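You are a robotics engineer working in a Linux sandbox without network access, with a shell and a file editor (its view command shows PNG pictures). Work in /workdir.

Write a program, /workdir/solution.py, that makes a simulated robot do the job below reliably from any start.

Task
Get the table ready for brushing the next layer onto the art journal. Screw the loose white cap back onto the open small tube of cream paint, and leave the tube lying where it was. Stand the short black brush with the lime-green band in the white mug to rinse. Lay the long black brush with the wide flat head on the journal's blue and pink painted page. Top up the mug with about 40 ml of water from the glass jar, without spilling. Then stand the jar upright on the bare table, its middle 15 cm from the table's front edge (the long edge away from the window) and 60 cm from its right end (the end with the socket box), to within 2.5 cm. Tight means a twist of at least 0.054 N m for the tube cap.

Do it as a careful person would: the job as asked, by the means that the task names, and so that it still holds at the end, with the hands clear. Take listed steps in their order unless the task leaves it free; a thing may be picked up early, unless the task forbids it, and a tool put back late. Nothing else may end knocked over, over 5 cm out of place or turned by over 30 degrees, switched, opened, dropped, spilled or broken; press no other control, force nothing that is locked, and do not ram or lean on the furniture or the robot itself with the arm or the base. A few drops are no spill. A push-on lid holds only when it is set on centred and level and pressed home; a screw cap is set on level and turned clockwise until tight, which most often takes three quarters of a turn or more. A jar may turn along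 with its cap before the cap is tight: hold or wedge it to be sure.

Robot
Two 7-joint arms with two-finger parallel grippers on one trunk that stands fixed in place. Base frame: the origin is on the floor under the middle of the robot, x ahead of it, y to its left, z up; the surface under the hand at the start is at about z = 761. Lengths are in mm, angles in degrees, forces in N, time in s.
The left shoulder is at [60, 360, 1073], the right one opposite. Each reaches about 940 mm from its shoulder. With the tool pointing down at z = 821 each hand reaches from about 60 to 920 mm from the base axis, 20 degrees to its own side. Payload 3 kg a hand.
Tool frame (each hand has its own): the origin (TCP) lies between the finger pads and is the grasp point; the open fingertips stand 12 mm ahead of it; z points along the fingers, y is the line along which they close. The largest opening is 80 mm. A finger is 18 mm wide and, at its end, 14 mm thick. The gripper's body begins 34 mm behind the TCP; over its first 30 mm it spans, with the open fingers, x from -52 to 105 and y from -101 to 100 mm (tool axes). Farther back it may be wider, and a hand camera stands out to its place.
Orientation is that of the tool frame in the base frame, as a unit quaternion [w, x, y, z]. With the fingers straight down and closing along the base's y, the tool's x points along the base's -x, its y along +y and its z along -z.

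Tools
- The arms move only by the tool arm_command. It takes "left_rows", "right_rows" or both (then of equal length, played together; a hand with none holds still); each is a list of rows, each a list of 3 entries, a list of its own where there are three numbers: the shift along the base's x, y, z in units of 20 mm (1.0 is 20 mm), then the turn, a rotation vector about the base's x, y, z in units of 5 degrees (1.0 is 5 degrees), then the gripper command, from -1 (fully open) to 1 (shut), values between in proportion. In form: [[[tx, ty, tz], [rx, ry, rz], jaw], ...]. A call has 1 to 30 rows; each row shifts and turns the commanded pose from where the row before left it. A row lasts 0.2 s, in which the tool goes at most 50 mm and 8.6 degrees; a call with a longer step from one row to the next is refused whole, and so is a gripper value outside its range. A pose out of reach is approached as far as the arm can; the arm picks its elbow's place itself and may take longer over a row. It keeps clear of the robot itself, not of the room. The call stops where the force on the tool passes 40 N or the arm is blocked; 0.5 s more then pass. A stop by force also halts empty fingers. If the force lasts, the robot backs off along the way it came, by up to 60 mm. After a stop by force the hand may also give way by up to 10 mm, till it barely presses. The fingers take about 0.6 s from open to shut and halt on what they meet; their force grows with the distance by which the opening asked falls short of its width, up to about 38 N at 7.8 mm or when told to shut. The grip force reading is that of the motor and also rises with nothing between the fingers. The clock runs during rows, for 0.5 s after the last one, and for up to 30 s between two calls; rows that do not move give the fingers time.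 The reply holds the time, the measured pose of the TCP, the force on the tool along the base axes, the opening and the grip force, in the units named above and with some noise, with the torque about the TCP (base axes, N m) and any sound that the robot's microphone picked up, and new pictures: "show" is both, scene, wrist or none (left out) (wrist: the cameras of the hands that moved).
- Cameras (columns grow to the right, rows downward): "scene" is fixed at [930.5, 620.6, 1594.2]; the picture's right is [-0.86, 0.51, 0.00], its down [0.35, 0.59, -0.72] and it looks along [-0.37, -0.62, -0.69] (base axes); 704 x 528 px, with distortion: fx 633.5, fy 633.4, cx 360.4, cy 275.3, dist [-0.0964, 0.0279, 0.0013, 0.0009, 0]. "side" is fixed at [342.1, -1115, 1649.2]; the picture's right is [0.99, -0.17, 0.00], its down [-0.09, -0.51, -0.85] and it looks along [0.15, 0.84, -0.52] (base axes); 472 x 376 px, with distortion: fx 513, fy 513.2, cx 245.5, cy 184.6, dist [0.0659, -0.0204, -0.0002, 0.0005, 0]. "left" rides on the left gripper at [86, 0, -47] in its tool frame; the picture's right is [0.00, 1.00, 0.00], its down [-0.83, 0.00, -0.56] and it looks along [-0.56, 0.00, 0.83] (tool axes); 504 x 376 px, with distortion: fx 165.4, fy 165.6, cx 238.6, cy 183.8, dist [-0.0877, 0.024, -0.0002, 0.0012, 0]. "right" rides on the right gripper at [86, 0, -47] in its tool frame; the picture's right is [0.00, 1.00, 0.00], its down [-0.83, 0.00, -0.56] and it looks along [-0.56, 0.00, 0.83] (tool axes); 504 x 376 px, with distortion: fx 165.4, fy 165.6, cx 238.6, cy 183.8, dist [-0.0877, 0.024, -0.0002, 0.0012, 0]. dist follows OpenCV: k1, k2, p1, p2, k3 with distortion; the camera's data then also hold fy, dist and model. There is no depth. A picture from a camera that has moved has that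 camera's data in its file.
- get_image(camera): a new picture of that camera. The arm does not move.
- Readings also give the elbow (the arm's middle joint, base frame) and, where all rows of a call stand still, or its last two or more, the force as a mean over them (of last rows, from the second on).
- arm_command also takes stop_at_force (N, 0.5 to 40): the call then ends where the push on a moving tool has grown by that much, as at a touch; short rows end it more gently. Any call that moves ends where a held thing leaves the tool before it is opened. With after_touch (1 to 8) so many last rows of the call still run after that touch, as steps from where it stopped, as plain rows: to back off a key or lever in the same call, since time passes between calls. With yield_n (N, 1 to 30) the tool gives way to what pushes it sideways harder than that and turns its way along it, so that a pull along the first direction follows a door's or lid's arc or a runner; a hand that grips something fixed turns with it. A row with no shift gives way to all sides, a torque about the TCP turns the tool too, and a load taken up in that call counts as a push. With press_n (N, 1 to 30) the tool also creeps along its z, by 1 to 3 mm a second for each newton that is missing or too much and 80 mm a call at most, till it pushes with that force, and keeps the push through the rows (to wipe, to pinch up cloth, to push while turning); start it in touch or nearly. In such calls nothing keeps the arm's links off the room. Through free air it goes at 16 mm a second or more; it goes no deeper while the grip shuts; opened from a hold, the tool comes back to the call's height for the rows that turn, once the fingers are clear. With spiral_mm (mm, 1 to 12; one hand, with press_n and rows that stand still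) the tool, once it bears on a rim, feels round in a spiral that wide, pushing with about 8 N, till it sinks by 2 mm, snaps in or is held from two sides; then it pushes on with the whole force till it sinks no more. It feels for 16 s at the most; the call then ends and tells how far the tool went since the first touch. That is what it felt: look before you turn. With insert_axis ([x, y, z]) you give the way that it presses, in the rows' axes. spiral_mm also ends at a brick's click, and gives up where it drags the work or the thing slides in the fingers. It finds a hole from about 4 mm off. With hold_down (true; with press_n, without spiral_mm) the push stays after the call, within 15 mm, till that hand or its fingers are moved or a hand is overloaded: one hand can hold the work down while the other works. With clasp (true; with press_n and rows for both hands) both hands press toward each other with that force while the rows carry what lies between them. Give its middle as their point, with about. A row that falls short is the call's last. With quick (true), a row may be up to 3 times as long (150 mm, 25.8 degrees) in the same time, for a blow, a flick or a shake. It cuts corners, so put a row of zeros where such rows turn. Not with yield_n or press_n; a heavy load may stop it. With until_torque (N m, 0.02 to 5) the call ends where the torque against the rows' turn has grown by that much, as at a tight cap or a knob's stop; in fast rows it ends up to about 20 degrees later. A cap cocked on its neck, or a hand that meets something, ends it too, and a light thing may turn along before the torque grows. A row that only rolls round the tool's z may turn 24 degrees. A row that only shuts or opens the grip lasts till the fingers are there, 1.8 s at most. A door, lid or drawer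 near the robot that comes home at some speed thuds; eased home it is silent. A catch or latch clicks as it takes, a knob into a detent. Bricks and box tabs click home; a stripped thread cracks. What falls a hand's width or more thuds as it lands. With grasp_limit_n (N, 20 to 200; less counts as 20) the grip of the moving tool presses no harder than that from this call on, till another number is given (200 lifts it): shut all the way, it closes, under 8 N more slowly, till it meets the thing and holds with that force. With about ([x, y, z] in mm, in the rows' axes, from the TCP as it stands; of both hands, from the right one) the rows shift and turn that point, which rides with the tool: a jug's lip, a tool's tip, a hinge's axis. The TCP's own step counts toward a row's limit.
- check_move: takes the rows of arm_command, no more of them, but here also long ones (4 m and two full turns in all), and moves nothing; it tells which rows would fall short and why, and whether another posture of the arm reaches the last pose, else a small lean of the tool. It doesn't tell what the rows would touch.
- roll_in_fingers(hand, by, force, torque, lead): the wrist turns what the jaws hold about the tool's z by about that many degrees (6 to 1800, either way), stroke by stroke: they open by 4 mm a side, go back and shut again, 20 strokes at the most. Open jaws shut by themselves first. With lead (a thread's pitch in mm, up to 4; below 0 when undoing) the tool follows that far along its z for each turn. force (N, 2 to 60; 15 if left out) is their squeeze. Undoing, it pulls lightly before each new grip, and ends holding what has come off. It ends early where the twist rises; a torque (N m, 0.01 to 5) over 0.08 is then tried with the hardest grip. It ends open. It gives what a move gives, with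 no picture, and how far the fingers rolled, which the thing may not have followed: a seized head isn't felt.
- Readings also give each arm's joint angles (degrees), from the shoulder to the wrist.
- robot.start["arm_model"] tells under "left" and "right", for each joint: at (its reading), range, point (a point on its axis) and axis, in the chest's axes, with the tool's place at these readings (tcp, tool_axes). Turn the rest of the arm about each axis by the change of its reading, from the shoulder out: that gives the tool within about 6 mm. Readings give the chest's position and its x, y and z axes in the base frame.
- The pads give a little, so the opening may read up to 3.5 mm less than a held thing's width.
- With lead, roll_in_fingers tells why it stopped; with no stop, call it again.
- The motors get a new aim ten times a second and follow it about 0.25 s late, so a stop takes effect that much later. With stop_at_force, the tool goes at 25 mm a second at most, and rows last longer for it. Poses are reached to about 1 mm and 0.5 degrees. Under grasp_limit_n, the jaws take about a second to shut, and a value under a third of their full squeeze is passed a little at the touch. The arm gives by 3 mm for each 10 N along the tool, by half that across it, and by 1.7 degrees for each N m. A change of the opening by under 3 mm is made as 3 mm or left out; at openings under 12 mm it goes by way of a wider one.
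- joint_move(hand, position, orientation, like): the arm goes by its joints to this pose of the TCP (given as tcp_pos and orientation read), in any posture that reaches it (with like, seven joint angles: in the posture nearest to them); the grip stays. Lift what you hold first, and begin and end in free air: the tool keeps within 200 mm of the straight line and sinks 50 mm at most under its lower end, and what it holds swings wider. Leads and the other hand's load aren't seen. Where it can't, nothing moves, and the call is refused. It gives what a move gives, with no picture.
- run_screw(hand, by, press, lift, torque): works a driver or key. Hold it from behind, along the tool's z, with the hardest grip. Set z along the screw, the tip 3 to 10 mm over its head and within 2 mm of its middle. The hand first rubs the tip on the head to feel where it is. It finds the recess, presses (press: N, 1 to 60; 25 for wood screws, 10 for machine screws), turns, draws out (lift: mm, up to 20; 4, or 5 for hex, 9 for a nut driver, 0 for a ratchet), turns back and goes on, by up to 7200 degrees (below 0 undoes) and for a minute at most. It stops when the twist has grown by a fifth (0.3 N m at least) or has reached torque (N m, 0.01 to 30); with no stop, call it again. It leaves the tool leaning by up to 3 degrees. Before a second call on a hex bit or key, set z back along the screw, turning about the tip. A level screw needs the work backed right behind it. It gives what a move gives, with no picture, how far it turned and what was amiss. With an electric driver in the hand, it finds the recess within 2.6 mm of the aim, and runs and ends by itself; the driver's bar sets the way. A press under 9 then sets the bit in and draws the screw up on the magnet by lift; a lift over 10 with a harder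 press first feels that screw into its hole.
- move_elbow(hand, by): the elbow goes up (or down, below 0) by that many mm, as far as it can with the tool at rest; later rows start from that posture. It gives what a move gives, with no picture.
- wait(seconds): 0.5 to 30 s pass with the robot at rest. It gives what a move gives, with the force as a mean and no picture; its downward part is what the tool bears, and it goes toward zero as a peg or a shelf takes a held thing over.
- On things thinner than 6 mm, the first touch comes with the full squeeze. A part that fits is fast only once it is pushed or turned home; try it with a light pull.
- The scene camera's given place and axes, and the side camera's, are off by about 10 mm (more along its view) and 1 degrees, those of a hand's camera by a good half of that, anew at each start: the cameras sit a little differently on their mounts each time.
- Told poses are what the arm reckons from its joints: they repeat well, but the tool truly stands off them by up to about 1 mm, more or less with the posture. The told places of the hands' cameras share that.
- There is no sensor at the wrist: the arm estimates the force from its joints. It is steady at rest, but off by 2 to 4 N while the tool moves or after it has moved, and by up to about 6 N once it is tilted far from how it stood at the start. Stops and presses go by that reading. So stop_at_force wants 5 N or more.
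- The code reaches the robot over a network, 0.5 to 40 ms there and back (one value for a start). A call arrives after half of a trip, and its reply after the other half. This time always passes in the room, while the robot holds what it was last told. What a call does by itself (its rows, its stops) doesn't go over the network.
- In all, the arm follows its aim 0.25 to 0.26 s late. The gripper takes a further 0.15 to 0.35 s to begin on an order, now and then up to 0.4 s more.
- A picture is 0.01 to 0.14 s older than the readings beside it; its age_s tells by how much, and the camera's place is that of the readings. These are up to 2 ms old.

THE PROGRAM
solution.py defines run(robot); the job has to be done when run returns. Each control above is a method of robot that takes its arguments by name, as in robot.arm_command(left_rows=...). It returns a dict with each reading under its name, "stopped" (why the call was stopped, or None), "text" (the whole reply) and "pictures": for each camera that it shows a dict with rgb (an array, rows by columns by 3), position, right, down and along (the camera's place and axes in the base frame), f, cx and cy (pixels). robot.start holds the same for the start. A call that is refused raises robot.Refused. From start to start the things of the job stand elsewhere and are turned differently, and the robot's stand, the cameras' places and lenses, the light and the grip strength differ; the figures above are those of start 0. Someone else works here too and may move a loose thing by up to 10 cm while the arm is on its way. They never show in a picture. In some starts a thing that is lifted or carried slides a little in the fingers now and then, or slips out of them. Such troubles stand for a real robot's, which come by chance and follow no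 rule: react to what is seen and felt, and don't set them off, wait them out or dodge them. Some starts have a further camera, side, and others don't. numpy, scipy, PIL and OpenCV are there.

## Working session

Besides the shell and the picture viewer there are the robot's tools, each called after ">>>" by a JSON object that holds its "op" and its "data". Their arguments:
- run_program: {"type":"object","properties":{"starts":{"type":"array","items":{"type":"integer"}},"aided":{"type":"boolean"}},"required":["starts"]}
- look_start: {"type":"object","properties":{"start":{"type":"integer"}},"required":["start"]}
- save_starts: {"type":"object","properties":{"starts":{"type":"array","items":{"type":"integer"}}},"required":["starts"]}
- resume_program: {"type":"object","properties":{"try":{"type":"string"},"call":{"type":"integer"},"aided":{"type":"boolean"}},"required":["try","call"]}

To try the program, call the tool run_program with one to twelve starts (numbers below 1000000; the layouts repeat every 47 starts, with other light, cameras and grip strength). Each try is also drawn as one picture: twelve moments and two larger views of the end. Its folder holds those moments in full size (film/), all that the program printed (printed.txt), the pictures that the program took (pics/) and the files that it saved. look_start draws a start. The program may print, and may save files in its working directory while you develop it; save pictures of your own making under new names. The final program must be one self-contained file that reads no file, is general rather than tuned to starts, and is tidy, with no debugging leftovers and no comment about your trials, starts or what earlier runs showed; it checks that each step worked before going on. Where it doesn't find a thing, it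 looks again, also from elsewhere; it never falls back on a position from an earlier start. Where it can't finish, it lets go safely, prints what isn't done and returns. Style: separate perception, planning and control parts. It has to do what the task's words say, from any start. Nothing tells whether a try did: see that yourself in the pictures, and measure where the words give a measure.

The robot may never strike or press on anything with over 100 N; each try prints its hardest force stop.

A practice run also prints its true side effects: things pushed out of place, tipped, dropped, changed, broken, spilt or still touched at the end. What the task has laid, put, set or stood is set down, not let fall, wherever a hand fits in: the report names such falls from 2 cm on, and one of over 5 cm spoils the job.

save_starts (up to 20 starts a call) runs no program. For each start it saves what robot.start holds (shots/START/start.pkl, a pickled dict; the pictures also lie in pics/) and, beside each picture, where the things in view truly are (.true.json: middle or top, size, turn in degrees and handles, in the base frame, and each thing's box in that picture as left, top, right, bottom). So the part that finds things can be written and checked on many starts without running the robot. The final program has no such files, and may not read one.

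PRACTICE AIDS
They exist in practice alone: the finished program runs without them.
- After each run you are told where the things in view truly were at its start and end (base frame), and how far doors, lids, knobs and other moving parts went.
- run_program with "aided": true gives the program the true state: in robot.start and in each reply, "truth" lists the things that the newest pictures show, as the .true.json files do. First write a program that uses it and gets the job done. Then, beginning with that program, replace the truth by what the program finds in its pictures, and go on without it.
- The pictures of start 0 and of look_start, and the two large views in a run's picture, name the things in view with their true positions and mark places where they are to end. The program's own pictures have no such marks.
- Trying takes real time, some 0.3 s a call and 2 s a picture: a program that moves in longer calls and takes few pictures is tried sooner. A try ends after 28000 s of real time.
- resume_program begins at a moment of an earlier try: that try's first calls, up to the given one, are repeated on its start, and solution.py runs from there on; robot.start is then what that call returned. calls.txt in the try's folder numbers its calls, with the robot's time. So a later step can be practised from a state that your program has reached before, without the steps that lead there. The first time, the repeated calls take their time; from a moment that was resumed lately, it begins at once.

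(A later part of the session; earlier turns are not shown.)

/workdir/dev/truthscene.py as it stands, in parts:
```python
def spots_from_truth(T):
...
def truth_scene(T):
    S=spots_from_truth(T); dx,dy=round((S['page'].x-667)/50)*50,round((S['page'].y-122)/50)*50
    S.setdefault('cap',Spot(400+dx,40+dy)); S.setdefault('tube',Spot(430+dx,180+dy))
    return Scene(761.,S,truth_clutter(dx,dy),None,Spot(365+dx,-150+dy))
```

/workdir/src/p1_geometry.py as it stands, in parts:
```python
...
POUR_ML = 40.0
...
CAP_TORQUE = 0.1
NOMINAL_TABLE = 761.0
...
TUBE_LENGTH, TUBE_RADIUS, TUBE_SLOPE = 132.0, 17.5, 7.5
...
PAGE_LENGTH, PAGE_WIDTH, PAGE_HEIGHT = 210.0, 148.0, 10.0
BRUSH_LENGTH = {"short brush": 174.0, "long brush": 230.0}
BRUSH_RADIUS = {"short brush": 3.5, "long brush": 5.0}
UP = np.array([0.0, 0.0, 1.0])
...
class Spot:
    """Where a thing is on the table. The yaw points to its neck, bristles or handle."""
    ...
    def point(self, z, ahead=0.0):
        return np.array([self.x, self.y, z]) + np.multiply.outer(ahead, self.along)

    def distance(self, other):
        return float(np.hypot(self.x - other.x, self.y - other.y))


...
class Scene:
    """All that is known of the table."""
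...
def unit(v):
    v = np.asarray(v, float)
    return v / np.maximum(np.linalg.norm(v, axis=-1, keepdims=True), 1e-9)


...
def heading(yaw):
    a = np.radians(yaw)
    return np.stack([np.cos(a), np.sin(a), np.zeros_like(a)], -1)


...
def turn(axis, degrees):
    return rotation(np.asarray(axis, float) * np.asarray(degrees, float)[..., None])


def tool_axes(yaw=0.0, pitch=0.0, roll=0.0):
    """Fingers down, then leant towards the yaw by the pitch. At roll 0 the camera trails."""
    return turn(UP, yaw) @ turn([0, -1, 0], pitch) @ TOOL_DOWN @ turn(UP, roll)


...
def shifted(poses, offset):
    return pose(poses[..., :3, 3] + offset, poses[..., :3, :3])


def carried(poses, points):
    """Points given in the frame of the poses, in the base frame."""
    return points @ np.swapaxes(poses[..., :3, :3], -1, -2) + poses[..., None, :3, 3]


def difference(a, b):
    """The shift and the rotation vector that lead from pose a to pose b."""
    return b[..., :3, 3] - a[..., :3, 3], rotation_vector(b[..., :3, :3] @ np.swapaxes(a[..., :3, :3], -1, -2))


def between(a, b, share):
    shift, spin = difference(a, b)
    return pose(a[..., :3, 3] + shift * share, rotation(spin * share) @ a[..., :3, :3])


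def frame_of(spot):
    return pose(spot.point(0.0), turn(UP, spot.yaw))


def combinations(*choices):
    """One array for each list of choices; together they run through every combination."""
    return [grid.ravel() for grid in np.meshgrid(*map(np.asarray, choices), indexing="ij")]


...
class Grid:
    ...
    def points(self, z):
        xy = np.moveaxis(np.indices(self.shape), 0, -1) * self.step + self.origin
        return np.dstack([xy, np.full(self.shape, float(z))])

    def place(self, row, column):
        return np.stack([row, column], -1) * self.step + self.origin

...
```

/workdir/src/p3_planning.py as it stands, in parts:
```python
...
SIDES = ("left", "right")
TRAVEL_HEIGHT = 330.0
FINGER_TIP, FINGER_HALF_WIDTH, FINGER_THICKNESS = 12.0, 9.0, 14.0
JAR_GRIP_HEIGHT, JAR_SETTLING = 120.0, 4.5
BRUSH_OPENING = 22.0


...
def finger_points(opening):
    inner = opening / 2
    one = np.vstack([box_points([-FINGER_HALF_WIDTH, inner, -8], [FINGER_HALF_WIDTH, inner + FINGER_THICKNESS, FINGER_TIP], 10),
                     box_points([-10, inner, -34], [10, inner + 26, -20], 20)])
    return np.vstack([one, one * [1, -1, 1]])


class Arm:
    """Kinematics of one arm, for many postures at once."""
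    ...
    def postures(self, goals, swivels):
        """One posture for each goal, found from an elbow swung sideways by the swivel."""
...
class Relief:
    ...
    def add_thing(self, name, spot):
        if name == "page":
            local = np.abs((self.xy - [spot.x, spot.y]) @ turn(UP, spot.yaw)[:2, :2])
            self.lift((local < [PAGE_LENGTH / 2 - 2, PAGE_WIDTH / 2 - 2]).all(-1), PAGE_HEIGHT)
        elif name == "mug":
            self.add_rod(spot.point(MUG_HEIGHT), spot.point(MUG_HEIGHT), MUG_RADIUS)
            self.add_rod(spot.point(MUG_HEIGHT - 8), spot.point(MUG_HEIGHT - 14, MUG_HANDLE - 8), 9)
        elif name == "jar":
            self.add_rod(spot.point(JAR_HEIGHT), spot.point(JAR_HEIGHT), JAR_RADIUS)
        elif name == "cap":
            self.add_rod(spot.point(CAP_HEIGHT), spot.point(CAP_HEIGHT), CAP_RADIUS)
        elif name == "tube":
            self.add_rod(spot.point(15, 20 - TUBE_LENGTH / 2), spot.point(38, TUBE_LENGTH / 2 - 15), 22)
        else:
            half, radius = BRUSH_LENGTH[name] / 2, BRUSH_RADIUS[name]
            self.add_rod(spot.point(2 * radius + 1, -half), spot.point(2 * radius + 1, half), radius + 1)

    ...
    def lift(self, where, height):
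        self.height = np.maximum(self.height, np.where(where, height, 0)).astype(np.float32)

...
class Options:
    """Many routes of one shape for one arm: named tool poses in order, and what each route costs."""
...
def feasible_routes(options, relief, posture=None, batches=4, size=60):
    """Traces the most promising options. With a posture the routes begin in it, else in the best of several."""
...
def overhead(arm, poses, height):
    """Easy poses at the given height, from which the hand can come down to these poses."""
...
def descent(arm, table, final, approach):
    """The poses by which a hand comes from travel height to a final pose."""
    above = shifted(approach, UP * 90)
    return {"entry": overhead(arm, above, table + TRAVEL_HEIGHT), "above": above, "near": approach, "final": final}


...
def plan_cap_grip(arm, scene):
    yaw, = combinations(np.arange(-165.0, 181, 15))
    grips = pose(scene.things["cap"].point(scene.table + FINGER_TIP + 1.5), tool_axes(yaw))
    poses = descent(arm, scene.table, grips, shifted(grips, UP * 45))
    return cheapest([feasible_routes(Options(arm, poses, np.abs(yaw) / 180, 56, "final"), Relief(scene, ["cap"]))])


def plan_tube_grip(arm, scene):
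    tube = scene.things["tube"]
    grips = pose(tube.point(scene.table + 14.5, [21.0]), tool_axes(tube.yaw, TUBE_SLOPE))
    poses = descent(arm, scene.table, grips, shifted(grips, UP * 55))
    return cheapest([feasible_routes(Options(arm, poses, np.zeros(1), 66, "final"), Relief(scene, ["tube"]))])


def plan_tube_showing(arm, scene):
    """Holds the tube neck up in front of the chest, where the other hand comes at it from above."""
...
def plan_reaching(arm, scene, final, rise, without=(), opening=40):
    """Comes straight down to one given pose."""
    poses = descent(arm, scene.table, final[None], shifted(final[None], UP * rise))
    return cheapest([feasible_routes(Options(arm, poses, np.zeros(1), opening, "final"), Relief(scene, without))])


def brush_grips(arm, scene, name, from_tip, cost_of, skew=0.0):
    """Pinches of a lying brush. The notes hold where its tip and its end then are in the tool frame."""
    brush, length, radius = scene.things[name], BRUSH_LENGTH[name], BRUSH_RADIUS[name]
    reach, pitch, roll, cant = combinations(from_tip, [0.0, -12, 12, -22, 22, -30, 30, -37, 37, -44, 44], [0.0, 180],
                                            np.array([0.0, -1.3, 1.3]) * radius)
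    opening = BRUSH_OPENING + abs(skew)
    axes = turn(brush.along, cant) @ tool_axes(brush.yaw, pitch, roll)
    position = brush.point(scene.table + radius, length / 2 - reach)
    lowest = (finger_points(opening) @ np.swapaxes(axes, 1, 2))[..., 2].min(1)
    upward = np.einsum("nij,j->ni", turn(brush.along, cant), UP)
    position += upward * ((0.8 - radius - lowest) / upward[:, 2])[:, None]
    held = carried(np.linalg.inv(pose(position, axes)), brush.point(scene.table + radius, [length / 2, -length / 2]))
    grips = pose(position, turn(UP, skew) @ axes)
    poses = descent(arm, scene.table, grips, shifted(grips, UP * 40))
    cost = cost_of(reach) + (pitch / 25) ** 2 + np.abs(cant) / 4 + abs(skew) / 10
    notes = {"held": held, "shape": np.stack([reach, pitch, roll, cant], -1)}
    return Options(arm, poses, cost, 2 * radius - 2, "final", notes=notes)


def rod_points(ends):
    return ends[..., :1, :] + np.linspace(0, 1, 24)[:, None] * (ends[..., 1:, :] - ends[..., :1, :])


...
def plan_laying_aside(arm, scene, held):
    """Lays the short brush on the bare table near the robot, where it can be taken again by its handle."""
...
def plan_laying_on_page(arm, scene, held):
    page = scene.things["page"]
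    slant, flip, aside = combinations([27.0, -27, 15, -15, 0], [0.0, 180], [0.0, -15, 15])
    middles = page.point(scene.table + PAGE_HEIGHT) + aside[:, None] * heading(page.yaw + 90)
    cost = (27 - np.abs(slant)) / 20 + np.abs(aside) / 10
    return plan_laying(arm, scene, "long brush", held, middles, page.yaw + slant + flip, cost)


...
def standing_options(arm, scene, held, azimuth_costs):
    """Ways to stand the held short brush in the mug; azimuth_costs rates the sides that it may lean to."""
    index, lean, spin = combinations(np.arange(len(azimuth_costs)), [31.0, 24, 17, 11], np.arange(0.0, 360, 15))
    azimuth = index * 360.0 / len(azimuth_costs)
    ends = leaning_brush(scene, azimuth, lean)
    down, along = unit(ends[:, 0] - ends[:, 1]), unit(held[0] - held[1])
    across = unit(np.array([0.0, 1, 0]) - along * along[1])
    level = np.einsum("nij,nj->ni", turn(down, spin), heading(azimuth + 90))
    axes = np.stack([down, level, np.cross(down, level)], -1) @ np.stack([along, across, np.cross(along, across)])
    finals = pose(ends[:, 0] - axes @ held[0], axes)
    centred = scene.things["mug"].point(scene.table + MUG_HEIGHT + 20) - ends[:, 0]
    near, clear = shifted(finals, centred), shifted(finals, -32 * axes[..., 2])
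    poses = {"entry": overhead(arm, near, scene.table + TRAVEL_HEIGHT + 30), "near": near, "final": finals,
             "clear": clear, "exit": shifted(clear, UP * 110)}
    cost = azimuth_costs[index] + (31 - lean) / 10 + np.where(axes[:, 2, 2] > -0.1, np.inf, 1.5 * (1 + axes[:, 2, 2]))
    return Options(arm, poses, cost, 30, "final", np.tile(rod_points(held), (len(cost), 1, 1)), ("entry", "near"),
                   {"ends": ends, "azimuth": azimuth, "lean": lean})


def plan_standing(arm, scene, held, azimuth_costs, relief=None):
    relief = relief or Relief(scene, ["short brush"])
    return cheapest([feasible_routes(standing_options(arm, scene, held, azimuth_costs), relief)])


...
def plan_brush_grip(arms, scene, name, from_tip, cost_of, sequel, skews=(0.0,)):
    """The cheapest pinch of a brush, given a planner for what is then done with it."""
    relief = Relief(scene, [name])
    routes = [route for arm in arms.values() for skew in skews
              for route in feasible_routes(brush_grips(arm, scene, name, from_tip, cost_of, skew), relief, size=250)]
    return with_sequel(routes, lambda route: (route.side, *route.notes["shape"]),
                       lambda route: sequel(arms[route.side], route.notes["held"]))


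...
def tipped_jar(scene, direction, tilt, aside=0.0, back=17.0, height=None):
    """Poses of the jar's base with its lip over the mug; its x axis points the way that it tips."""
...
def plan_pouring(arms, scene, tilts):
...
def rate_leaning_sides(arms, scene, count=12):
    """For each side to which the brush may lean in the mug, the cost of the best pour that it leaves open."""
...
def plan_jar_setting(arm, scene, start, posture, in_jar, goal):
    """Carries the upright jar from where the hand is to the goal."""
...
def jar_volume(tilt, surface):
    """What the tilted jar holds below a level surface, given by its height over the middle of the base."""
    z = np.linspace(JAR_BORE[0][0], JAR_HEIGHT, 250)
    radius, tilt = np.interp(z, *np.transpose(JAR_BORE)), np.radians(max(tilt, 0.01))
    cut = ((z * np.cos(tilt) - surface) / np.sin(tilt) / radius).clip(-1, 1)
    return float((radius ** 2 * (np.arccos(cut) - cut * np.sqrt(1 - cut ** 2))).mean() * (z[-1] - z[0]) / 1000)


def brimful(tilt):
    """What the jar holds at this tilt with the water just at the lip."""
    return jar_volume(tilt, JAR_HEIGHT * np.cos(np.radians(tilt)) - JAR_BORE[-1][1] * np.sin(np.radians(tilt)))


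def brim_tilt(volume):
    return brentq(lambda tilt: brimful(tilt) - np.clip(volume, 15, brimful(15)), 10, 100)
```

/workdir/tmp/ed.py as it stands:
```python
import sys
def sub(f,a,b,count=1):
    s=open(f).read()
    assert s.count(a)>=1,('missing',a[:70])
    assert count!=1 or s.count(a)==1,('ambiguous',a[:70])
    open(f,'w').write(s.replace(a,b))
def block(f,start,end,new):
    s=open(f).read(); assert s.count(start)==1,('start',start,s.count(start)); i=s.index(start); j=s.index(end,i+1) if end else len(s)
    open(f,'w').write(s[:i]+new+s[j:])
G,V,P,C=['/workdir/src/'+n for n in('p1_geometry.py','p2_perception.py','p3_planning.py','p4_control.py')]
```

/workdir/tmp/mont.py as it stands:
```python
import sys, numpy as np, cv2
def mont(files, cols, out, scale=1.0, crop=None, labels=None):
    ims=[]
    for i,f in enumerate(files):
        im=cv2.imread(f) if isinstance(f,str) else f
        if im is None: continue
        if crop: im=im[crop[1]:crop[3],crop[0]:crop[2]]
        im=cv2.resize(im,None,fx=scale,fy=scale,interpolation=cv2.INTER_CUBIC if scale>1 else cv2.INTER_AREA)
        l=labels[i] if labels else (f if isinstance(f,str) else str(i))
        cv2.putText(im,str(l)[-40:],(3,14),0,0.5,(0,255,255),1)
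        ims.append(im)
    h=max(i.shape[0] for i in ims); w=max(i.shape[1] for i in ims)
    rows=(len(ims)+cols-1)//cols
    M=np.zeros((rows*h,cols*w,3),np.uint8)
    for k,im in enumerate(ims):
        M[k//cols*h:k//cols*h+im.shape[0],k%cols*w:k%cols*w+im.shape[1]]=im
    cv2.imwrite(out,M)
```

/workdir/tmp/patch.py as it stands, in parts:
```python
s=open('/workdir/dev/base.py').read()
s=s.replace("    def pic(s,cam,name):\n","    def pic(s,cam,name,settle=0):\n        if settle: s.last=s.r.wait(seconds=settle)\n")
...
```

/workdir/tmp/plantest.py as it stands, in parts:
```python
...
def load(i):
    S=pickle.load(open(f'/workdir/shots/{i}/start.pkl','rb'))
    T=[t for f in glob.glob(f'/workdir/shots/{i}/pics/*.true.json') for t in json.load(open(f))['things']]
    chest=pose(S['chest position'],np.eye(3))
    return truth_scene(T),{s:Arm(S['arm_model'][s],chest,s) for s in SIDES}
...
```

```bash
cd /workdir && python - <<'E'
import sys; sys.path.insert(0,'/workdir/tmp')
from ed import *
block(P,'def brush_grips','def rod_points','''def brush_grip(scene, name, shape):
    """Pinches of a lying brush, one for each row of shape: distance from the tip, pitch, roll, cant and skew.

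    Also gives where the brush's tip and end then are in the tool frame, and the way to a close journal edge.
    """
    brush, length, radius = scene.things[name], BRUSH_LENGTH[name], BRUSH_RADIUS[name]
    reach, pitch, roll, cant, skew = shape.T
    page = scene.things["page"]
    floor = scene.table + PAGE_HEIGHT * on_page(page, brush.point(0.0))
    opening = brush_opening(np.abs(skew).max())
    axes = turn(brush.along, cant) @ tool_axes(brush.yaw, pitch, roll)
    lowest = (finger_points(opening) @ np.swapaxes(axes, 1, 2))[..., 2].min(1)
    upward = turn(brush.along, cant) @ UP
    position = brush.point(floor + radius, length / 2 - reach) + upward * ((0.8 - radius - lowest) / upward[:, 2])[:, None]
    held = carried(np.linalg.inv(pose(position, axes)), brush.point(floor + radius, [length / 2, -length / 2]))
    outward = heading(brush.yaw + 90) * np.sign((page.point(0.0) - position) @ heading(brush.yaw + 90))[:, None]
    along, gaps = combinations([-FINGER_HALF_WIDTH, FINGER_HALF_WIDTH], np.arange(0, 30, 0.25))
    blocked = on_page(page, position[:, None] + along[:, None] * brush.along + gaps[:, None] * outward[:, None])
    slack = np.where(blocked & (floor == scene.table), gaps, np.inf).min(1) - FINGER_THICKNESS - radius
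    squeeze = (opening / 2 - radius - 0.45 * slack).clip(0, opening / 2 - radius + 0.5)
    return pose(position - outward * squeeze[:, None], turn(UP, skew) @ axes), held, outward * (squeeze > 2)[:, None]


def brush_opening(skew):
    return 22.0 + 0.4 * abs(skew)


def brush_grip_options(arm, scene, name, from_tip, cost_of, skew):
    shape = np.stack(combinations(from_tip, [0.0, -12, 12, -22, 22, -30, 30, -37, 37, -44, 44], [0.0, 180],
                                  np.array([0.0, -1.3, 1.3]) * BRUSH_RADIUS[name], [skew]), -1)
    grips, held, _ = brush_grip(scene, name, shape)
    cost = cost_of(shape[:, 0]) + (shape[:, 1] / 25) ** 2 + np.abs(shape[:, 3]) / 4 + (skew / 20) ** 2
    return Options(arm, descent(arm, scene.table, grips, shifted(grips, UP * 40)), cost, brush_opening(skew), "final",
                   notes={"held": held, "shape": shape})


''')
sub(P,'\nBRUSH_OPENING = 22.0','')
sub(P,'feasible_routes(brush_grips(arm,','feasible_routes(brush_grip_options(arm,')
sub(P,'''            local = np.abs((self.xy - [spot.x, spot.y]) @ turn(UP, spot.yaw)[:2, :2])
            self.lift((local < [PAGE_LENGTH / 2 - 2, PAGE_WIDTH / 2 - 2]).all(-1), PAGE_HEIGHT)''','''            self.lift(on_page(spot, self.xy, -3), PAGE_HEIGHT)''')
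sub(G,'def combinations','''def on_page(page, points, margin=0.0):
    local = (points[..., :2] - [page.x, page.y]) @ turn(UP, page.yaw)[:2, :2]
    return (np.abs(local) < [PAGE_LENGTH / 2 + margin, PAGE_WIDTH / 2 + margin]).all(-1)


def combinations''')
sub(P,'''    poses = {"entry": overhead(arm, near, scene.table + TRAVEL_HEIGHT + 30), "near": near, "final": finals,
             "clear": clear, "exit": shifted(clear, UP * 110)}''','''    poses = {"entry": overhead(arm, near, scene.table + TRAVEL_HEIGHT + 30), "near": near, "final": finals,
             "clear": clear, "exit": shifted(clear, UP * 90)}''')
E
cat > src/p4_control.py <<'E'
# ======================================================================================
# Control
# ======================================================================================

SURVEY = {"right": [(400, -190, 0, -22, 0), (400, -450, -80, -10, 0), (640, -330, -20, -12, 0), (570, -70, 45, -12, 0),
                    (760, -90, 70, -5, 0), (800, -260, 0, 25, 180)],
          "left": [(410, 250, 0, -20, 0), (560, 110, -45, -12, 0), (650, 350, -20, -12, 0), (740, 110, 35, -10, 0),
                   (800, 200, 20, 25, 180)]}
SURVEY_HEIGHT = 245.0
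TRIES = 4


class Mishap(Exception):
    """Something went otherwise than planned; the step may be tried again."""


class Unfinished(Exception):
    """A step cannot be done."""


class Hand:
    """One arm with its gripper and camera."""

    def __init__(self, robot, readings, side):
        self.robot, self.readings, self.side = robot, readings, side
        chest = pose(readings["chest position"], np.transpose(readings["chest axes"]))
        self.arm = Arm(readings["arm_model"][side], chest, side)
        self.jaw = -1.0
        self.parked = False

    def reading(self, name):
        return np.asarray(self.readings[f"{self.side}_{name}"], float)

    @property
    def pose(self):
        return pose(self.reading("tcp_pos"), Rotation.from_quat(np.roll(self.reading("orientation"), -1)).as_matrix())

    @property
    def posture(self):
        return np.radians(self.reading("joint angles"))

    @property
    def width(self):
        return float(self.reading("grip_width"))

    def call(self, control, **arguments):
        try:
            reply = getattr(self.robot, control)(**arguments)
        except self.robot.Refused as refusal:
            raise Mishap(f"{control} was refused: {refusal}") from refusal
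        self.readings.update(reply)
        return reply

    def rows(self, poses):
        poses = np.array([self.pose, *poses])
        shifts, spins = difference(poses[:-1], poses[1:])
        return [[(shift / 20).tolist(), (spin / 5).tolist(), self.jaw] for shift, spin in zip(shifts, spins)]

    def play(self, poses, **options):
        """Goes through the poses, one in each row; gives the reason if it was stopped."""
        self.parked = False
        rows = self.rows(poses)
        for first in range(0, len(rows), 30):
            stopped = self.call("arm_command", **{f"{self.side}_rows": rows[first:first + 30]}, **options)["stopped"]
            if stopped:
                return stopped
        return None

    def steps(self, goals, shift, spin):
        """Poses along straight lines through the goals, with a gentle start and end."""
        path = np.array([self.pose, *goals])
        shifts, spins = difference(path[:-1], path[1:])
        lengths = np.maximum(np.linalg.norm(shifts, axis=1) / shift, np.linalg.norm(spins, axis=1) / spin).clip(1e-6)
        poses = []
        for a, b, length in zip(path, path[1:], lengths):
            count = int(np.ceil(length)) + 2 * (length > 2)
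            pace = np.ones(count)
            pace[[0, -1]] = 0.4
            poses += [between(a, b, share) for share in np.cumsum(pace) / pace.sum()]
        return poses

    def glide(self, *goals, shift=45.0, spin=8.0):
        stopped = self.play(self.steps(goals, shift, spin))
        miss, twist = map(np.linalg.norm, difference(self.pose, goals[-1]))
        if stopped or miss > 12 or twist > 5:
            raise Mishap(stopped or f"the {self.side} hand fell short by {miss:.0f} mm")

    def align(self, goal):
        """Comes to rest exactly at a nearby pose."""
        for _ in range(3):
            miss, twist = map(np.linalg.norm, difference(self.pose, goal))
            if miss < 0.35 and twist < 0.4:
                return
            self.glide(goal, shift=15.0, spin=4.0)

    def feel(self, goal, force=6.0, slow=14.0):
        """Goes to the goal, slowly at the end, and stops at a touch. Gives the distance that was left."""
        shift = difference(self.pose, goal)[0]
        stages = [(shifted(goal, -unit(shift) * slow), 5.0)] if np.linalg.norm(shift) > slow + 3 else []
        for stage, step in stages + [(goal, 1.5)]:
            if self.play(self.steps([stage], step, 2.0), stop_at_force=force):
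                break
        return float(difference(self.pose, goal)[0] @ unit(shift))

    def swing(self, goal, posture):
        self.parked = False
        stopped = self.call("joint_move", hand=self.side, position=goal[:3, 3].tolist(), like=np.degrees(posture).tolist(),
                            orientation=np.roll(Rotation.from_matrix(goal[:3, :3]).as_quat(), 1).tolist())["stopped"]
        if stopped:
            raise Mishap(stopped)

    def set_jaws(self, width):
        self.jaw = float(np.clip(1 - width / 40, -1, 1))
        self.call("arm_command", **{f"{self.side}_rows": [[[0, 0, 0], [0, 0, 0], self.jaw]] * 3})

    def rise(self, table):
        """Goes straight up clear of all things, then to travel height."""
        here = self.pose
        if here[2, 3] > table + TRAVEL_HEIGHT - 20:
            return
        clear = shifted(here, UP * max(0.0, table + 220 - here[2, 3]))
        stopped = self.play(self.steps([clear, overhead(self.arm, clear, table + TRAVEL_HEIGHT)], 45.0, 8.0))
        if stopped:
            raise Mishap(stopped)

    def park(self, table):
        if not self.parked:
            self.rise(table)
            outward = np.sign(self.arm.shoulder[1])
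            rest = pose(self.arm.shoulder * [1, 1, 0] + [290, 170 * outward, table + TRAVEL_HEIGHT + 20], tool_axes(20 * outward))
            self.swing(rest, self.arm.postures(rest[None], np.zeros(1))[0][0])
            self.parked = True

    def picture(self):
        self.call("wait", seconds=0.5)
        return self.robot.get_image(camera=self.side)["pictures"][self.side]


class Job:
    """The steps of the task, each with its checks."""

    def __init__(self, robot):
        readings = dict(robot.start)
        self.hands = {side: Hand(robot, readings, side) for side in SIDES}
        self.arms = {side: hand.arm for side, hand in self.hands.items()}
        self.scene = Scene()
        self.sight = Sight(self.scene)

    # ---- looking and getting there

    def look(self, hand):
        return self.sight.view(hand.side, hand.picture(), hand.pose, hand.width)

    def survey(self):
        views = {}
        for side, hand in self.hands.items():
            self.make_way_for(hand)
            views[side] = []
            for x, y, yaw, pitch, roll in SURVEY[side]:
                goal = pose([x, y, NOMINAL_TABLE + SURVEY_HEIGHT], tool_axes(yaw, pitch, roll))
                if not views[side] or roll:
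                    hand.rise(NOMINAL_TABLE)
                    entry = overhead(hand.arm, goal, NOMINAL_TABLE + TRAVEL_HEIGHT)
                    hand.swing(entry, hand.arm.postures(entry[None], np.zeros(1))[0][0])
                hand.glide(goal)
                views[side].append(self.look(hand))
        self.sight.take_in(views)

    def make_way_for(self, hand):
        for other in self.hands.values():
            if other is not hand:
                other.park(self.scene.table)

    def enter(self, route, what, alone=True):
        """Brings the route's hand to the first pose of the route, in the planned posture."""
        if route is None:
            raise Unfinished(f"no safe way to {what}")
        hand = self.hands[route.side]
        if alone:
            self.make_way_for(hand)
        hand.rise(self.scene.table)
        hand.swing(route.poses["entry"], route.postures["entry"])
        return hand

    def close_in(self, name, plan, opening_for):
        """Comes down to just over a thing, looking on the way; starts afresh if something has been moved.

        Gives the hand, the route and the shift and turn by which the thing was found off its planned place.
        """
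        for _ in range(TRIES + 2):
            planned, route = dict(self.scene.things), plan()
            hand = self.enter(route, f"reach the {name}")
            if opening_for:
                hand.set_jaws(opening_for(route))
            views = []
            for stage in [stage for stage in ("above", "near") if stage in route.poses]:
                hand.glide(route.poses[stage])
                views.append(self.look(hand))
                if not self.sight.follow(name, views):
                    self.search(name)
                    break
                if any(spot.distance(planned[other]) > 10 for other, spot in self.scene.things.items()):
                    break
            else:
                correction = frame_of(self.scene.things[name]) @ np.linalg.inv(frame_of(planned[name]))
                return hand, route, correction, views
        raise Unfinished(f"the {name} could not be approached")

    def search(self, name):
        print("search", name)
        self.sight.follow(name, [])

    def grasp(self, hand, name, least, most):
        hand.set_jaws(0)
        if not least < hand.width < most:
            raise Mishap(f"the fingers closed to {hand.width:.1f} mm on the {name}")
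        return self.scene.things.pop(name)

    # ---- the cap

    def fetch_cap(self):
        hand, route, correction, _ = self.close_in("cap", lambda: plan_cap_grip(self.arms["right"], self.scene), lambda _: 56)
        hand.align(correction @ route.poses["near"])
        if hand.feel(correction @ route.poses["final"], slow=6) > 3:
            raise Mishap("the fingers met something on the way to the cap")
        self.grasp(hand, "cap", 30, 38)
        hand.glide(route.poses["near"])
        return hand

    def fetch_tube(self):
        hand, route, correction, _ = self.close_in("tube", lambda: plan_tube_grip(self.arms["left"], self.scene), lambda _: 66)
        hand.align(correction @ route.poses["near"])
        if hand.feel(correction @ route.poses["final"], slow=6) > 3:
            raise Mishap("the fingers met something on the way to the tube")
        grip = hand.pose
        spot = self.grasp(hand, "tube", 30, 46)
        hand.glide(route.poses["near"], shift=15.0)
        return hand, spot, grip

    def screw_cap_on(self):
        turner = self.fetch_cap()
        cap = self.sight.held_cap(self.look(turner))
        holder, tube, grip = self.fetch_tube()
        self.look(holder)
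        route = plan_tube_showing(holder.arm, self.scene)
        self.enter(route, "hold the tube up")
        holder.glide(route.poses["final"])
        self.look(holder)
        neck = carried(holder.pose @ np.linalg.inv(grip), tube.point(self.scene.table + 19.6, [TUBE_LENGTH / 2]))[0]
        self.enter(plan_reaching(turner.arm, self.scene, pose(neck + UP * 40, tool_axes(60)), 5), "reach the neck", alone=False)
        views = []
        for yaw, height in ((60, 42), (130, 36), (100, 30)):
            turner.glide(pose(neck + UP * height, tool_axes(yaw)))
            views.append(self.look(turner))
        neck = self.sight.neck(views, neck)
        axes = tool_axes(100)
        seated = pose(neck - axes @ (cap * [1, 1, 0]), axes)
        turner.align(shifted(seated, UP * 22))
        gap = turner.feel(seated, slow=22)
        reply = turner.call("arm_command", right_rows=[[[0, 0, 0], [0, 0, 0], 1.0]] * 5, press_n=6)
        before = turner.pose[2, 3]
        reply = turner.call("roll_in_fingers", hand=turner.side, by=720, force=20, torque=CAP_TORQUE, lead=3)
        print("cap gap", round(gap, 1), round(before - neck[2], 1), "sank", round(before - turner.pose[2, 3], 1), reply["stopped"],
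              [line for line in reply["text"].split("\n") if "left_" not in line and "right_" not in line and "chest" not in line])
        turner.set_jaws(70)
        turner.glide(shifted(turner.pose, UP * 40))
        self.look(turner)
        turner.park(self.scene.table)
        route = plan_reaching(holder.arm, self.scene, grip, 40)
        self.enter(route, "lay the tube down")
        holder.glide(route.poses["above"], route.poses["near"])
        print("tube down", round(holder.feel(grip), 1))
        holder.set_jaws(66)
        holder.glide(route.poses["near"], shift=20.0)
        self.scene.things["tube"] = tube
        self.look(holder)

    # ---- the brushes

    def fetch_brush(self, name, plan):
        hand, route, _, _ = self.close_in(name, plan, lambda route: brush_opening(route.notes["shape"][4]))
        (grip,), (held,), (to_journal,) = brush_grip(self.scene, name, route.notes["shape"][None])
        for _ in range(TRIES):
            hand.align(shifted(grip, UP * 17))
            gap = hand.feel(grip, slow=17)
            print(name, route.side, route.notes["shape"], "gap", round(gap, 1), to_journal.round(1))
            if gap < 1.8:
                break
            hand.glide(shifted(hand.pose, UP * (17 - gap)))
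            grip = shifted(grip, to_journal * (-1.3 if gap > 7 else 0.9))
        else:
            raise Mishap(f"the fingers did not get down beside the {name}")
        self.grasp(hand, name, 1.5, 20)
        hand.glide(shifted(grip, UP * 40), shift=12.0)
        print("width", hand.width)
        self.look(hand)
        return hand, held

    def lay_down(self, hand, name, route):
        hand.glide(route.poses["above"], route.poses["near"])
        self.look(hand)
        print("laid", round(hand.feel(route.poses["final"]), 1), hand.width)
        hand.set_jaws(24)
        hand.glide(route.poses["near"], shift=20.0)
        self.scene.things[name] = Spot(*route.notes["middle"][:2], route.notes["yaw"])
        self.look(hand)

    def stand_short_brush(self):
        name, scene = "short brush", self.scene
        sides = rate_leaning_sides(self.arms, scene)

        def plan_by_handle():
            return plan_brush_grip(self.arms, scene, name, [152.0, 140, 162], lambda reach: abs(reach - 152) / 15,
                                   lambda arm, held: plan_standing(arm, scene, held, sides))

        def plan_anyhow():
            return plan_brush_grip(self.arms, scene, name, [90.0, 70, 50, 30, 110, 130, 150], lambda reach: ((reach - 90) / 40) ** 2,
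                                   lambda arm, held: plan_laying_aside(arm, scene, held), (0, 20, -20, 35, -35, 48, -48, 60, -60))

        if plan_by_handle() is None:
            hand, held = self.fetch_brush(name, plan_anyhow)
            route = plan_laying_aside(hand.arm, scene, held)
            self.lay_down(self.enter(route, "lay the short brush aside"), name, route)
        hand, held = self.fetch_brush(name, plan_by_handle)
        hand, route, correction, _ = self.close_in("mug", lambda: plan_standing(hand.arm, scene, held, sides), None)
        centre = scene.things["mug"].point(0.0)
        offset = centre - carried(np.linalg.inv(correction), centre[None])[0]
        hand.align(shifted(route.poses["near"], offset))
        print("stand", route.notes["azimuth"], route.notes["lean"], round(hand.feel(shifted(route.poses["final"], offset), slow=8), 1), hand.width)
        self.look(hand)
        hand.set_jaws(30)
        hand.glide(shifted(route.poses["clear"], offset), shift=8.0)
        self.look(hand)
        hand.glide(shifted(route.poses["exit"], offset))
        scene.standing_brush = self.sight.standing_brush([self.look(hand)], route.notes["ends"] + offset)

    def lay_long_brush(self):
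        name, scene = "long brush", self.scene
        hand, held = self.fetch_brush(name, lambda: plan_brush_grip(
            self.arms, scene, name, [110.0, 85, 135, 60, 160, 185], lambda reach: ((reach - 110) / 35) ** 2,
            lambda arm, held: plan_laying_on_page(arm, scene, held), (0, 20, -20, 35, -35)))
        route = plan_laying_on_page(hand.arm, scene, held)
        self.lay_down(self.enter(route, "lay the long brush on the page"), name, route)

    # ---- the water

    def pour_and_set_jar(self):
        scene = self.scene
        hand, route, _, views = self.close_in("jar", lambda: plan_pouring(self.arms, scene, (48.0, 62.0, 80.0)), lambda _: 80)
        volume = jar_volume(0.0, self.sight.water_level(views))
        tilts = pouring_tilts(volume, POUR_ML)
        planned = scene.things["jar"]
        route = plan_pouring(self.arms, scene, (tilts[0], (tilts[0] + max(tilts)) / 2, max(tilts)))
        hand.glide(route.poses["near"]) if False else None
        self.enter(route, "pour")
        hand = self.hands[route.side]
        hand.set_jaws(80)
        hand.glide(route.poses["above"], route.poses["near"])
        self.look(hand)
        hand.align(shifted(route.poses["final"], UP * 25))
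        if hand.feel(route.poses["final"], slow=4) > 3:
            raise Mishap("the fingers met something on the way to the jar's neck")
        self.look(hand)
        self.grasp(hand, "jar", 55, 68)
        self.look(hand)
        hand.glide(shifted(route.poses["final"], UP * 15), shift=5.0)
        self.look(hand)
        hand.glide(route.poses["lifted"], route.poses["beside"], shift=18.0, spin=4.0)
        self.look(hand)
        hand.glide(route.poses["leaning"], shift=12.0, spin=3.0)
        self.look(hand)
        hand.glide(route.poses["brim"], shift=10.0, spin=2.5)
        hand.align(route.poses["brim"])
        self.look(hand)
        in_jar = route.notes["in jar"]
        poses = tipped_jar(scene, route.notes["direction"], np.array(tilts[1:]), route.notes["aside"]) @ in_jar
        print("pour", route.side, round(volume), np.round(tilts, 1), hand.play(poses))
        self.look(hand)
        hand.glide(route.poses["leaning"], route.poses["beside"], shift=12.0, spin=3.0)
        route = plan_jar_setting(hand.arm, scene, hand.pose, hand.posture, in_jar, scene.jar_goal)
        hand.glide(route.poses["midway"], route.poses["above"], shifted(route.poses["final"], UP * 20), shift=20.0, spin=4.0)
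        self.look(hand)
        print("set", round(hand.feel(shifted(route.poses["final"], -UP * 6), force=5, slow=18), 1))
        hand.set_jaws(80)
        scene.things["jar"] = scene.jar_goal
        hand.glide(shifted(hand.pose, UP * 25), route.poses["clear"], shift=15.0)
        views = [self.look(hand)]
        hand.glide(between(route.poses["clear"], route.poses["exit"], 0.25))
        views.append(self.look(hand))
        self.sight.follow("jar", views)
        print("poured", round(volume - jar_volume(0.0, self.sight.water_level(views))))


def run(robot):
    job = Job(robot)
    job.survey()
    for step in (job.screw_cap_on, job.stand_short_brush, job.lay_long_brush, job.pour_and_set_jar):
        try:
            step()
        except (Mishap, Unfinished) as trouble:
            print("not done:", step.__name__, trouble)
            return
    for hand in job.hands.values():
        hand.park(job.scene.table)
E
cat >> src/p3_planning.py <<'E'
def pouring_tilts(volume, amount):
    """The tilt to start from, then one for each row of a brisk pour."""
    return list(brim_tilt(volume) + np.array([-10, -4.5, 2.5] + [8.5] * 6 + [1.5, -5.5, -10]))


E
python - <<'E'
import sys; sys.path.insert(0,'/workdir/tmp')
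exec(open('/workdir/src/p1_geometry.py').read()); exec(open('/workdir/src/p3_planning.py').read())
for h in (45,50,55,60,62,65,70,80,90,95): v=jar_volume(0,h); t=brim_tilt(v); print(h,round(v),round(t,1),round(brimful(t)-brimful(t+1),1),round(brim_tilt(v-40)-t,1))
E
```

```text
45 141 72.7 9.1 4.5
50 158 70.9 9.3 4.4
55 175 69.1 9.4 4.3
60 192 67.3 9.3 4.3
62 199 66.5 9.3 4.3
65 209 65.4 9.1 4.3
70 226 63.5 8.5 4.4
80 260 58.7 6.3 5.5
90 294 52.0 4.4 7.6
95 311 47.7 3.6 9.1
```

```bash
cd /workdir && cat > dev/stub.py <<'E'
class Sight:
    def __init__(s,scene): s.scene=scene
    def view(s,side,pic,pose_,width): return pic
    def take_in(s,views):
        sc=truth_scene(list(TRUTH.values())); s.scene.__dict__.update(sc.__dict__)
    def follow(s,name,views):
        for n,sp in spots_from_truth(list(TRUTH.values())).items():
            if n in s.scene.things or n==name: s.scene.things[n]=sp
        return True
    def held_cap(s,view):
        c=[t for t in TRUTH.values() if t['name']=='tube cap' and 33<t['size'][0]<40 and t['size'][2]<25][0]
        r=carried(np.linalg.inv(JOB[0].hands['right'].pose),np.array([c['centre']]))[0]; print('cap in hand',r.round(1)); return r
    def neck(s,views,guess):
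        t=TRUTH['small cream paint tube']; n=np.array(t['centre'])+UP*66; print('neck',n,guess.round(1),t['tilt']); return n
    def standing_brush(s,views,guess):
        t=TRUTH['lime-banded brush']; print('standing',t['centre'],t['yaw'],t['tilt'],'planned',guess.mean(0).round()); return guess
    def water_level(s,views): return 62.
E
cat > dev/hooks.py <<'E'


# ---- development hooks
import pickle,sys,time,traceback
TRUTH={}; LOOKS=[]; JOB=[]; NCALL=[0]; LOG=[]
WATCH=('small cream paint tube','lime-banded brush','wide flat brush','rinsing mug','water jar','art journal','cap')
class Spy:
    def __init__(s,robot):
        s.r=robot; s.start=robot.start; s.Refused=robot.Refused; s.note(robot.start)
    def note(s,r):
        for t in r.get('truth') or []:
            n=t['name']
            if n=='tube cap': n='cap' if 33<max(t['size'])<40 and min(t['size'])>17 and sorted(t['size'])[1]>33 else 'othercap'
            o=TRUTH.get(n)
            if o and n in WATCH and JOB and np.linalg.norm(np.subtract(o['centre'],t['centre']))>12:
                d=[np.round(h.pose[:3,3]-o['centre']) for h in JOB[0].hands.values()]
                if all(np.linalg.norm(x)>30 or h.jaw<1 for x,h in zip(d,JOB[0].hands.values())) and all(h.jaw<1 for h in JOB[0].hands.values()): print('  MOVED',n,o['centre'],o['yaw'],'->',t['centre'],t['yaw'],'call',NCALL[0],'hands',*d)
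            TRUTH[n]=t
    def __getattr__(s,n):
        f=getattr(s.r,n)
        def g(**k):
            NCALL[0]+=1; r=f(**k); s.note(r)
            LOG.append((NCALL[0],n,{a:b for a,b in k.items() if 'rows' not in a},{a:b for a,b in r.items() if a not in('pictures',)}))
            for l in r['text'].split('\n'):
                if any(w in l for w in('sound','hear','thud','click','crack')): print('  SOUND',NCALL[0],l[:150])
            if r.get('stopped') and 'stop_at_force' not in k: print('  STOP',NCALL[0],n,r['stopped'])
            if n=='get_image':
                fr=sys._getframe(); names=[]
                while fr: names.append(fr.f_code.co_name); fr=fr.f_back
                names=[x for x in names if x not in('g','picture','look','<listcomp>','<lambda>')]
                h=JOB[0].hands.get(k['camera'])
                LOOKS.append(dict(call=NCALL[0],side=k['camera'],pic=r['pictures'][k['camera']],truth=r.get('truth'),where=names[:names.index('run')][::-1] if 'run' in names else names,
                    poses={a:b.pose for a,b in JOB[0].hands.items()},pose=h.pose if h else None,width=h.width if h else None,t=JOB[0].hands['left'].readings['t'],things=dict((a,(b.x,b.y,b.yaw)) for a,b in JOB[0].scene.things.items())))
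            return r
        return g
_init=Job.__init__
def _i(self,robot): _init(self,robot); JOB.append(self)
Job.__init__=_i
_run=run
def run(robot):
    t0=time.process_time()
    try: _run(Spy(robot))
    except Exception: traceback.print_exc(limit=-3,file=sys.stdout)
    finally:
        pickle.dump(LOOKS,open('looks.pkl','wb')); pickle.dump(LOG,open('log.pkl','wb')); print('cpu',round(time.process_time()-t0))
E
cat > build.sh <<'E'
#!/bin/bash
cd /workdir
case $1 in
 stub) cat src/p1_geometry.py dev/stub.py src/p3_planning.py src/p4_control.py dev/truthscene.py dev/hooks.py $2 > solution.py;;
 dev) cat src/p1_geometry.py src/p2_perception.py src/p3_planning.py src/p4_control.py dev/hooks.py $2 > solution.py;;
 final) cat src/p1_geometry.py src/p2_perception.py src/p3_planning.py src/p4_control.py > solution.py;;
esac
python -m py_compile solution.py && wc -l solution.py
E
chmod +x build.sh; ./build.sh stub
```

```text
1204 solution.py
```

>>> {"op": "run_program", "data": {"starts": [21], "aided": true}}

```text
start 21: the program ran to its end; ended at 118 s after 81 calls; force stops 0; side effects: cream tube was pushed out of place; cream tube/cap is still touched; picture: runs/008_start21/film.png
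truly, at the start (base frame, mm): small cream paint tube middle [430.0, 180.0, 772.0], turned -90.0 degrees; lime-banded brush middle [638.0, 29.0, 766.0], turned 1.0 degrees; rinsing mug middle [833.0, 5.0, 810.0], turned -100.0 degrees; wide flat brush middle [708.0, -253.0, 767.0], turned -2.0 degrees; art journal middle [667.0, 122.0, 766.0], turned -89.0 degrees; water jar middle [805.0, -147.0, 825.0], turned 10.0 degrees; table front top [345.0, 100.0, 760.0], turned -90.0 degrees; heat tool switch middle [736.0, -371.0, 816.0], slid to 0.0 (shut 0.0, open 12.0); clip lever middle [670.0, 201.0, 777.0], turned to -1.5 degrees (shut -31.0, open 30.0); large pink paint tube middle [682.0, 287.0, 774.0], turned -82.0 degrees; heat tool middle [742.0, -371.0, 786.0], turned 2.0 degrees; bulldog clip middle [669.0, 210.0, 769.0], turned -89.0 degrees; large peach paint tube middle [686.0, 340.0, 774.0], turned -90.0 degrees; tube cap middle [743.0, 258.0, 779.0], turned 100.0 degrees; pink grid ruler middle [524.0, 229.0, 762.0], turned -91.0 degrees; ribbon offcut middle [573.0, 371.0, 762.0], its own corners [[555.0, 388.0, 762.0], [579.0, 349.0, 762.0], [591.0, 355.0, 762.0], [568.0, 393.0, 762.0]], 100% lying open
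truly, at the end (base frame, mm): small cream paint tube middle [306.0, 133.0, 774.0], turned 64.0 degrees; lime-banded brush middle [638.0, 29.0, 766.0], turned 1.0 degrees; rinsing mug middle [833.0, 5.0, 810.0], turned -100.0 degrees; wide flat brush middle [708.0, -253.0, 767.0], turned -2.0 degrees; art journal middle [667.0, 122.0, 766.0], turned -89.0 degrees; water jar middle [805.0, -147.0, 825.0], turned 10.0 degrees; table front top [345.0, 100.0, 760.0], turned -90.0 degrees; tube cap middle [350.0, -530.0, 1106.0], turned -110.0 degrees; pink grid ruler middle [524.0, 229.0, 762.0], turned -91.0 degrees; painted page middle [667.0, 122.0, 771.0], turned to -0.0 degrees (shut 0.0, open 180.0); clip lever middle [670.0, 201.0, 777.0], turned to -1.5 degrees (shut -31.0, open 30.0); cream paint dab middle [589.0, -62.0, 765.0], slid to -0.0 (shut 0.0, open 1.0); bulldog clip middle [669.0, 210.0, 769.0], turned -89.0 degrees; peach paint dab middle [615.0, -68.0, 765.0], slid to -0.0 (shut 0.0, open 1.0); ribbon offcut middle [573.0, 371.0, 762.0], its own corners [[555.0, 388.0, 762.0], [579.0, 349.0, 762.0], [591.0, 355.0, 762.0], [568.0, 393.0, 762.0]], 100% lying open; pink paint dab middle [636.0, -71.0, 765.0], slid to -0.0 (shut 0.0, open 1.0)
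truly, parts that move: heat tool switch slides from 0 (shut) to 12 (open) mm: 0 at the start, 0 to 0 on the way, 0 at the end; clip lever turns from -31 (shut) to 30 (open) degrees: -1.5 at the start, -1.5 to -1.5 on the way, -1.5 at the end; painted page turns from 0 (shut) to 180 (open) degrees: -0 at the start, -0 to -0 on the way, -0 at the end; cream paint dab slides from 0 (shut) to 1 (open) mm: -0 at the start, -0 to -0 on the way, -0 at the end; lime-banded brush bristles turns from -45 (shut) to 45 (open) degrees: 0.1 at the start, 0.1 to 0.1 on the way, 0.1 at the end; peach paint dab slides from 0 (shut) to 1 (open) mm: -0 at the start, -0 to -0 on the way, -0 at the end; pink paint dab slides from 0 (shut) to 1 (open) mm: -0 at the start, -0 to -0 on the way, -0 at the end; red paint dab slides from 0 (shut) to 1 (open) mm: -0 at the start, -0 to -0 on the way, -0 at the end
cap in hand [ 0.6 -0.1  4.7]
  SOUND 81 heard: thud, thud
  STOP 81 joint_move stopped (left hand): the held thing left the tool; the commanded pose is now the measured one
not done: screw_cap_on stopped (left hand): the held thing left the tool; the commanded pose is now the measured one
cpu 1
```

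```bash
cd /workdir && cat > tmp/lg.py <<'E'
import pickle,sys,glob,numpy as np
sys.path.insert(0,'/workdir/tmp')
from mont import mont
def rundir(n): return glob.glob(f'/workdir/runs/{int(n):03d}_*')[0]
def looks(n): return pickle.load(open(rundir(n)+'/looks.pkl','rb'))
def log(n,a=0,b=9999,side='left',thing=None):
    for c,name,k,r in pickle.load(open(rundir(n)+'/log.pkl','rb')):
        if a<=c<=b and name!='get_image':
            t=[(x['centre'],x['yaw'],x['tilt']) for x in r.get('truth') or [] if thing and thing in x['name'] and 'tilt' in x]
            print(c,name[:7],r.get('t'),r.get(side+'_tcp_pos'),'w',r.get(side+'_grip_width'),r.get(side+'_grip_force'),'F',r.get(side+'_ft_force'),(r.get('stopped') or '')[:50],*t)
def sheet(n,sel,cols=3,scale=1,crop=None,out='/workdir/tmp/m1.png'):
    L=looks(n); L=[L[i] for i in sel] if not callable(sel) else [l for l in L if sel(l)]
    mont([np.ascontiguousarray(l['pic']['rgb'][:,:,::-1]) for l in L],cols,out,scale,crop,[f"{l['call']} {l['side'][0]} {l['where'][-1]}" for l in L])
E
cd tmp; python -c "
from lg import *
log(8,68,81,'left','cream paint tube'); sheet(8,[11,12,13,14,15,16],3)"
```

```text
68 arm_com 99.8 [451.2, 180.3, 829.4] w 66.0 0.0 F [1.7, -0.5, 0.4]  ([430.0, 180.0, 772.0], -90.0, 82)
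69 wait 100.8 [451.2, 180.2, 829.7] w 66.0 0.1 F [1.6, -0.6, 0.6]  ([430.0, 180.0, 772.0], -90.0, 82)
71 arm_com 101.6 [451.2, 179.9, 830.8] w 66.0 0.1 F [1.3, -0.1, 0.8]  ([430.0, 180.0, 772.0], -90.0, 82)
72 arm_com 102.4 [451.2, 179.8, 830.8] w 66.0 0.1 F [1.8, -0.4, 0.8]  ([430.0, 180.0, 772.0], -90.0, 82)
73 arm_com 103.1 [450.3, 180.2, 830.4] w 66.0 0.0 F [1.5, -1.0, 0.8]  ([430.0, 180.0, 772.0], -90.0, 82)
74 arm_com 106.0 [451.8, 180.6, 781.8] w 66.0 0.1 F [0.5, -0.2, 0.7]  ([430.0, 180.0, 772.0], -90.0, 82)
75 arm_com 108.0 [451.3, 180.0, 775.5] w 66.0 0.1 F [0.3, -1.8, 0.8]  ([430.0, 180.0, 772.0], -90.0, 82)
76 arm_com 109.7 [451.1, 179.6, 775.4] w 39.3 28.4 F [-0.2, -1.8, 0.8]  ([430.0, 180.0, 772.0], -90.0, 82)
77 arm_com 111.5 [450.5, 179.6, 830.1] w 39.3 28.1 F [-0.6, -1.1, -1.0]  ([430.0, 180.0, 827.0], -90.0, 82)
78 wait 112.5 [450.6, 179.6, 830.1] w 39.3 28.0 F [-0.6, -1.1, -0.9]  ([430.0, 180.0, 827.0], -90.0, 82)
80 arm_com 115.4 [450.1, 180.1, 1090.9] w 38.6 26.5 F [0.8, -0.5, -1.0]  ([424.0, 180.0, 1087.0], -90.0, 85)
81 joint_m 117.6 [399.5, 127.0, 1049.9] w 0.0 22.3 F [0.2, -1.3, 0.7] stopped (left hand): the held thing left the tool; ([306.0, 133.0, 774.0], 63.0, 86)
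```

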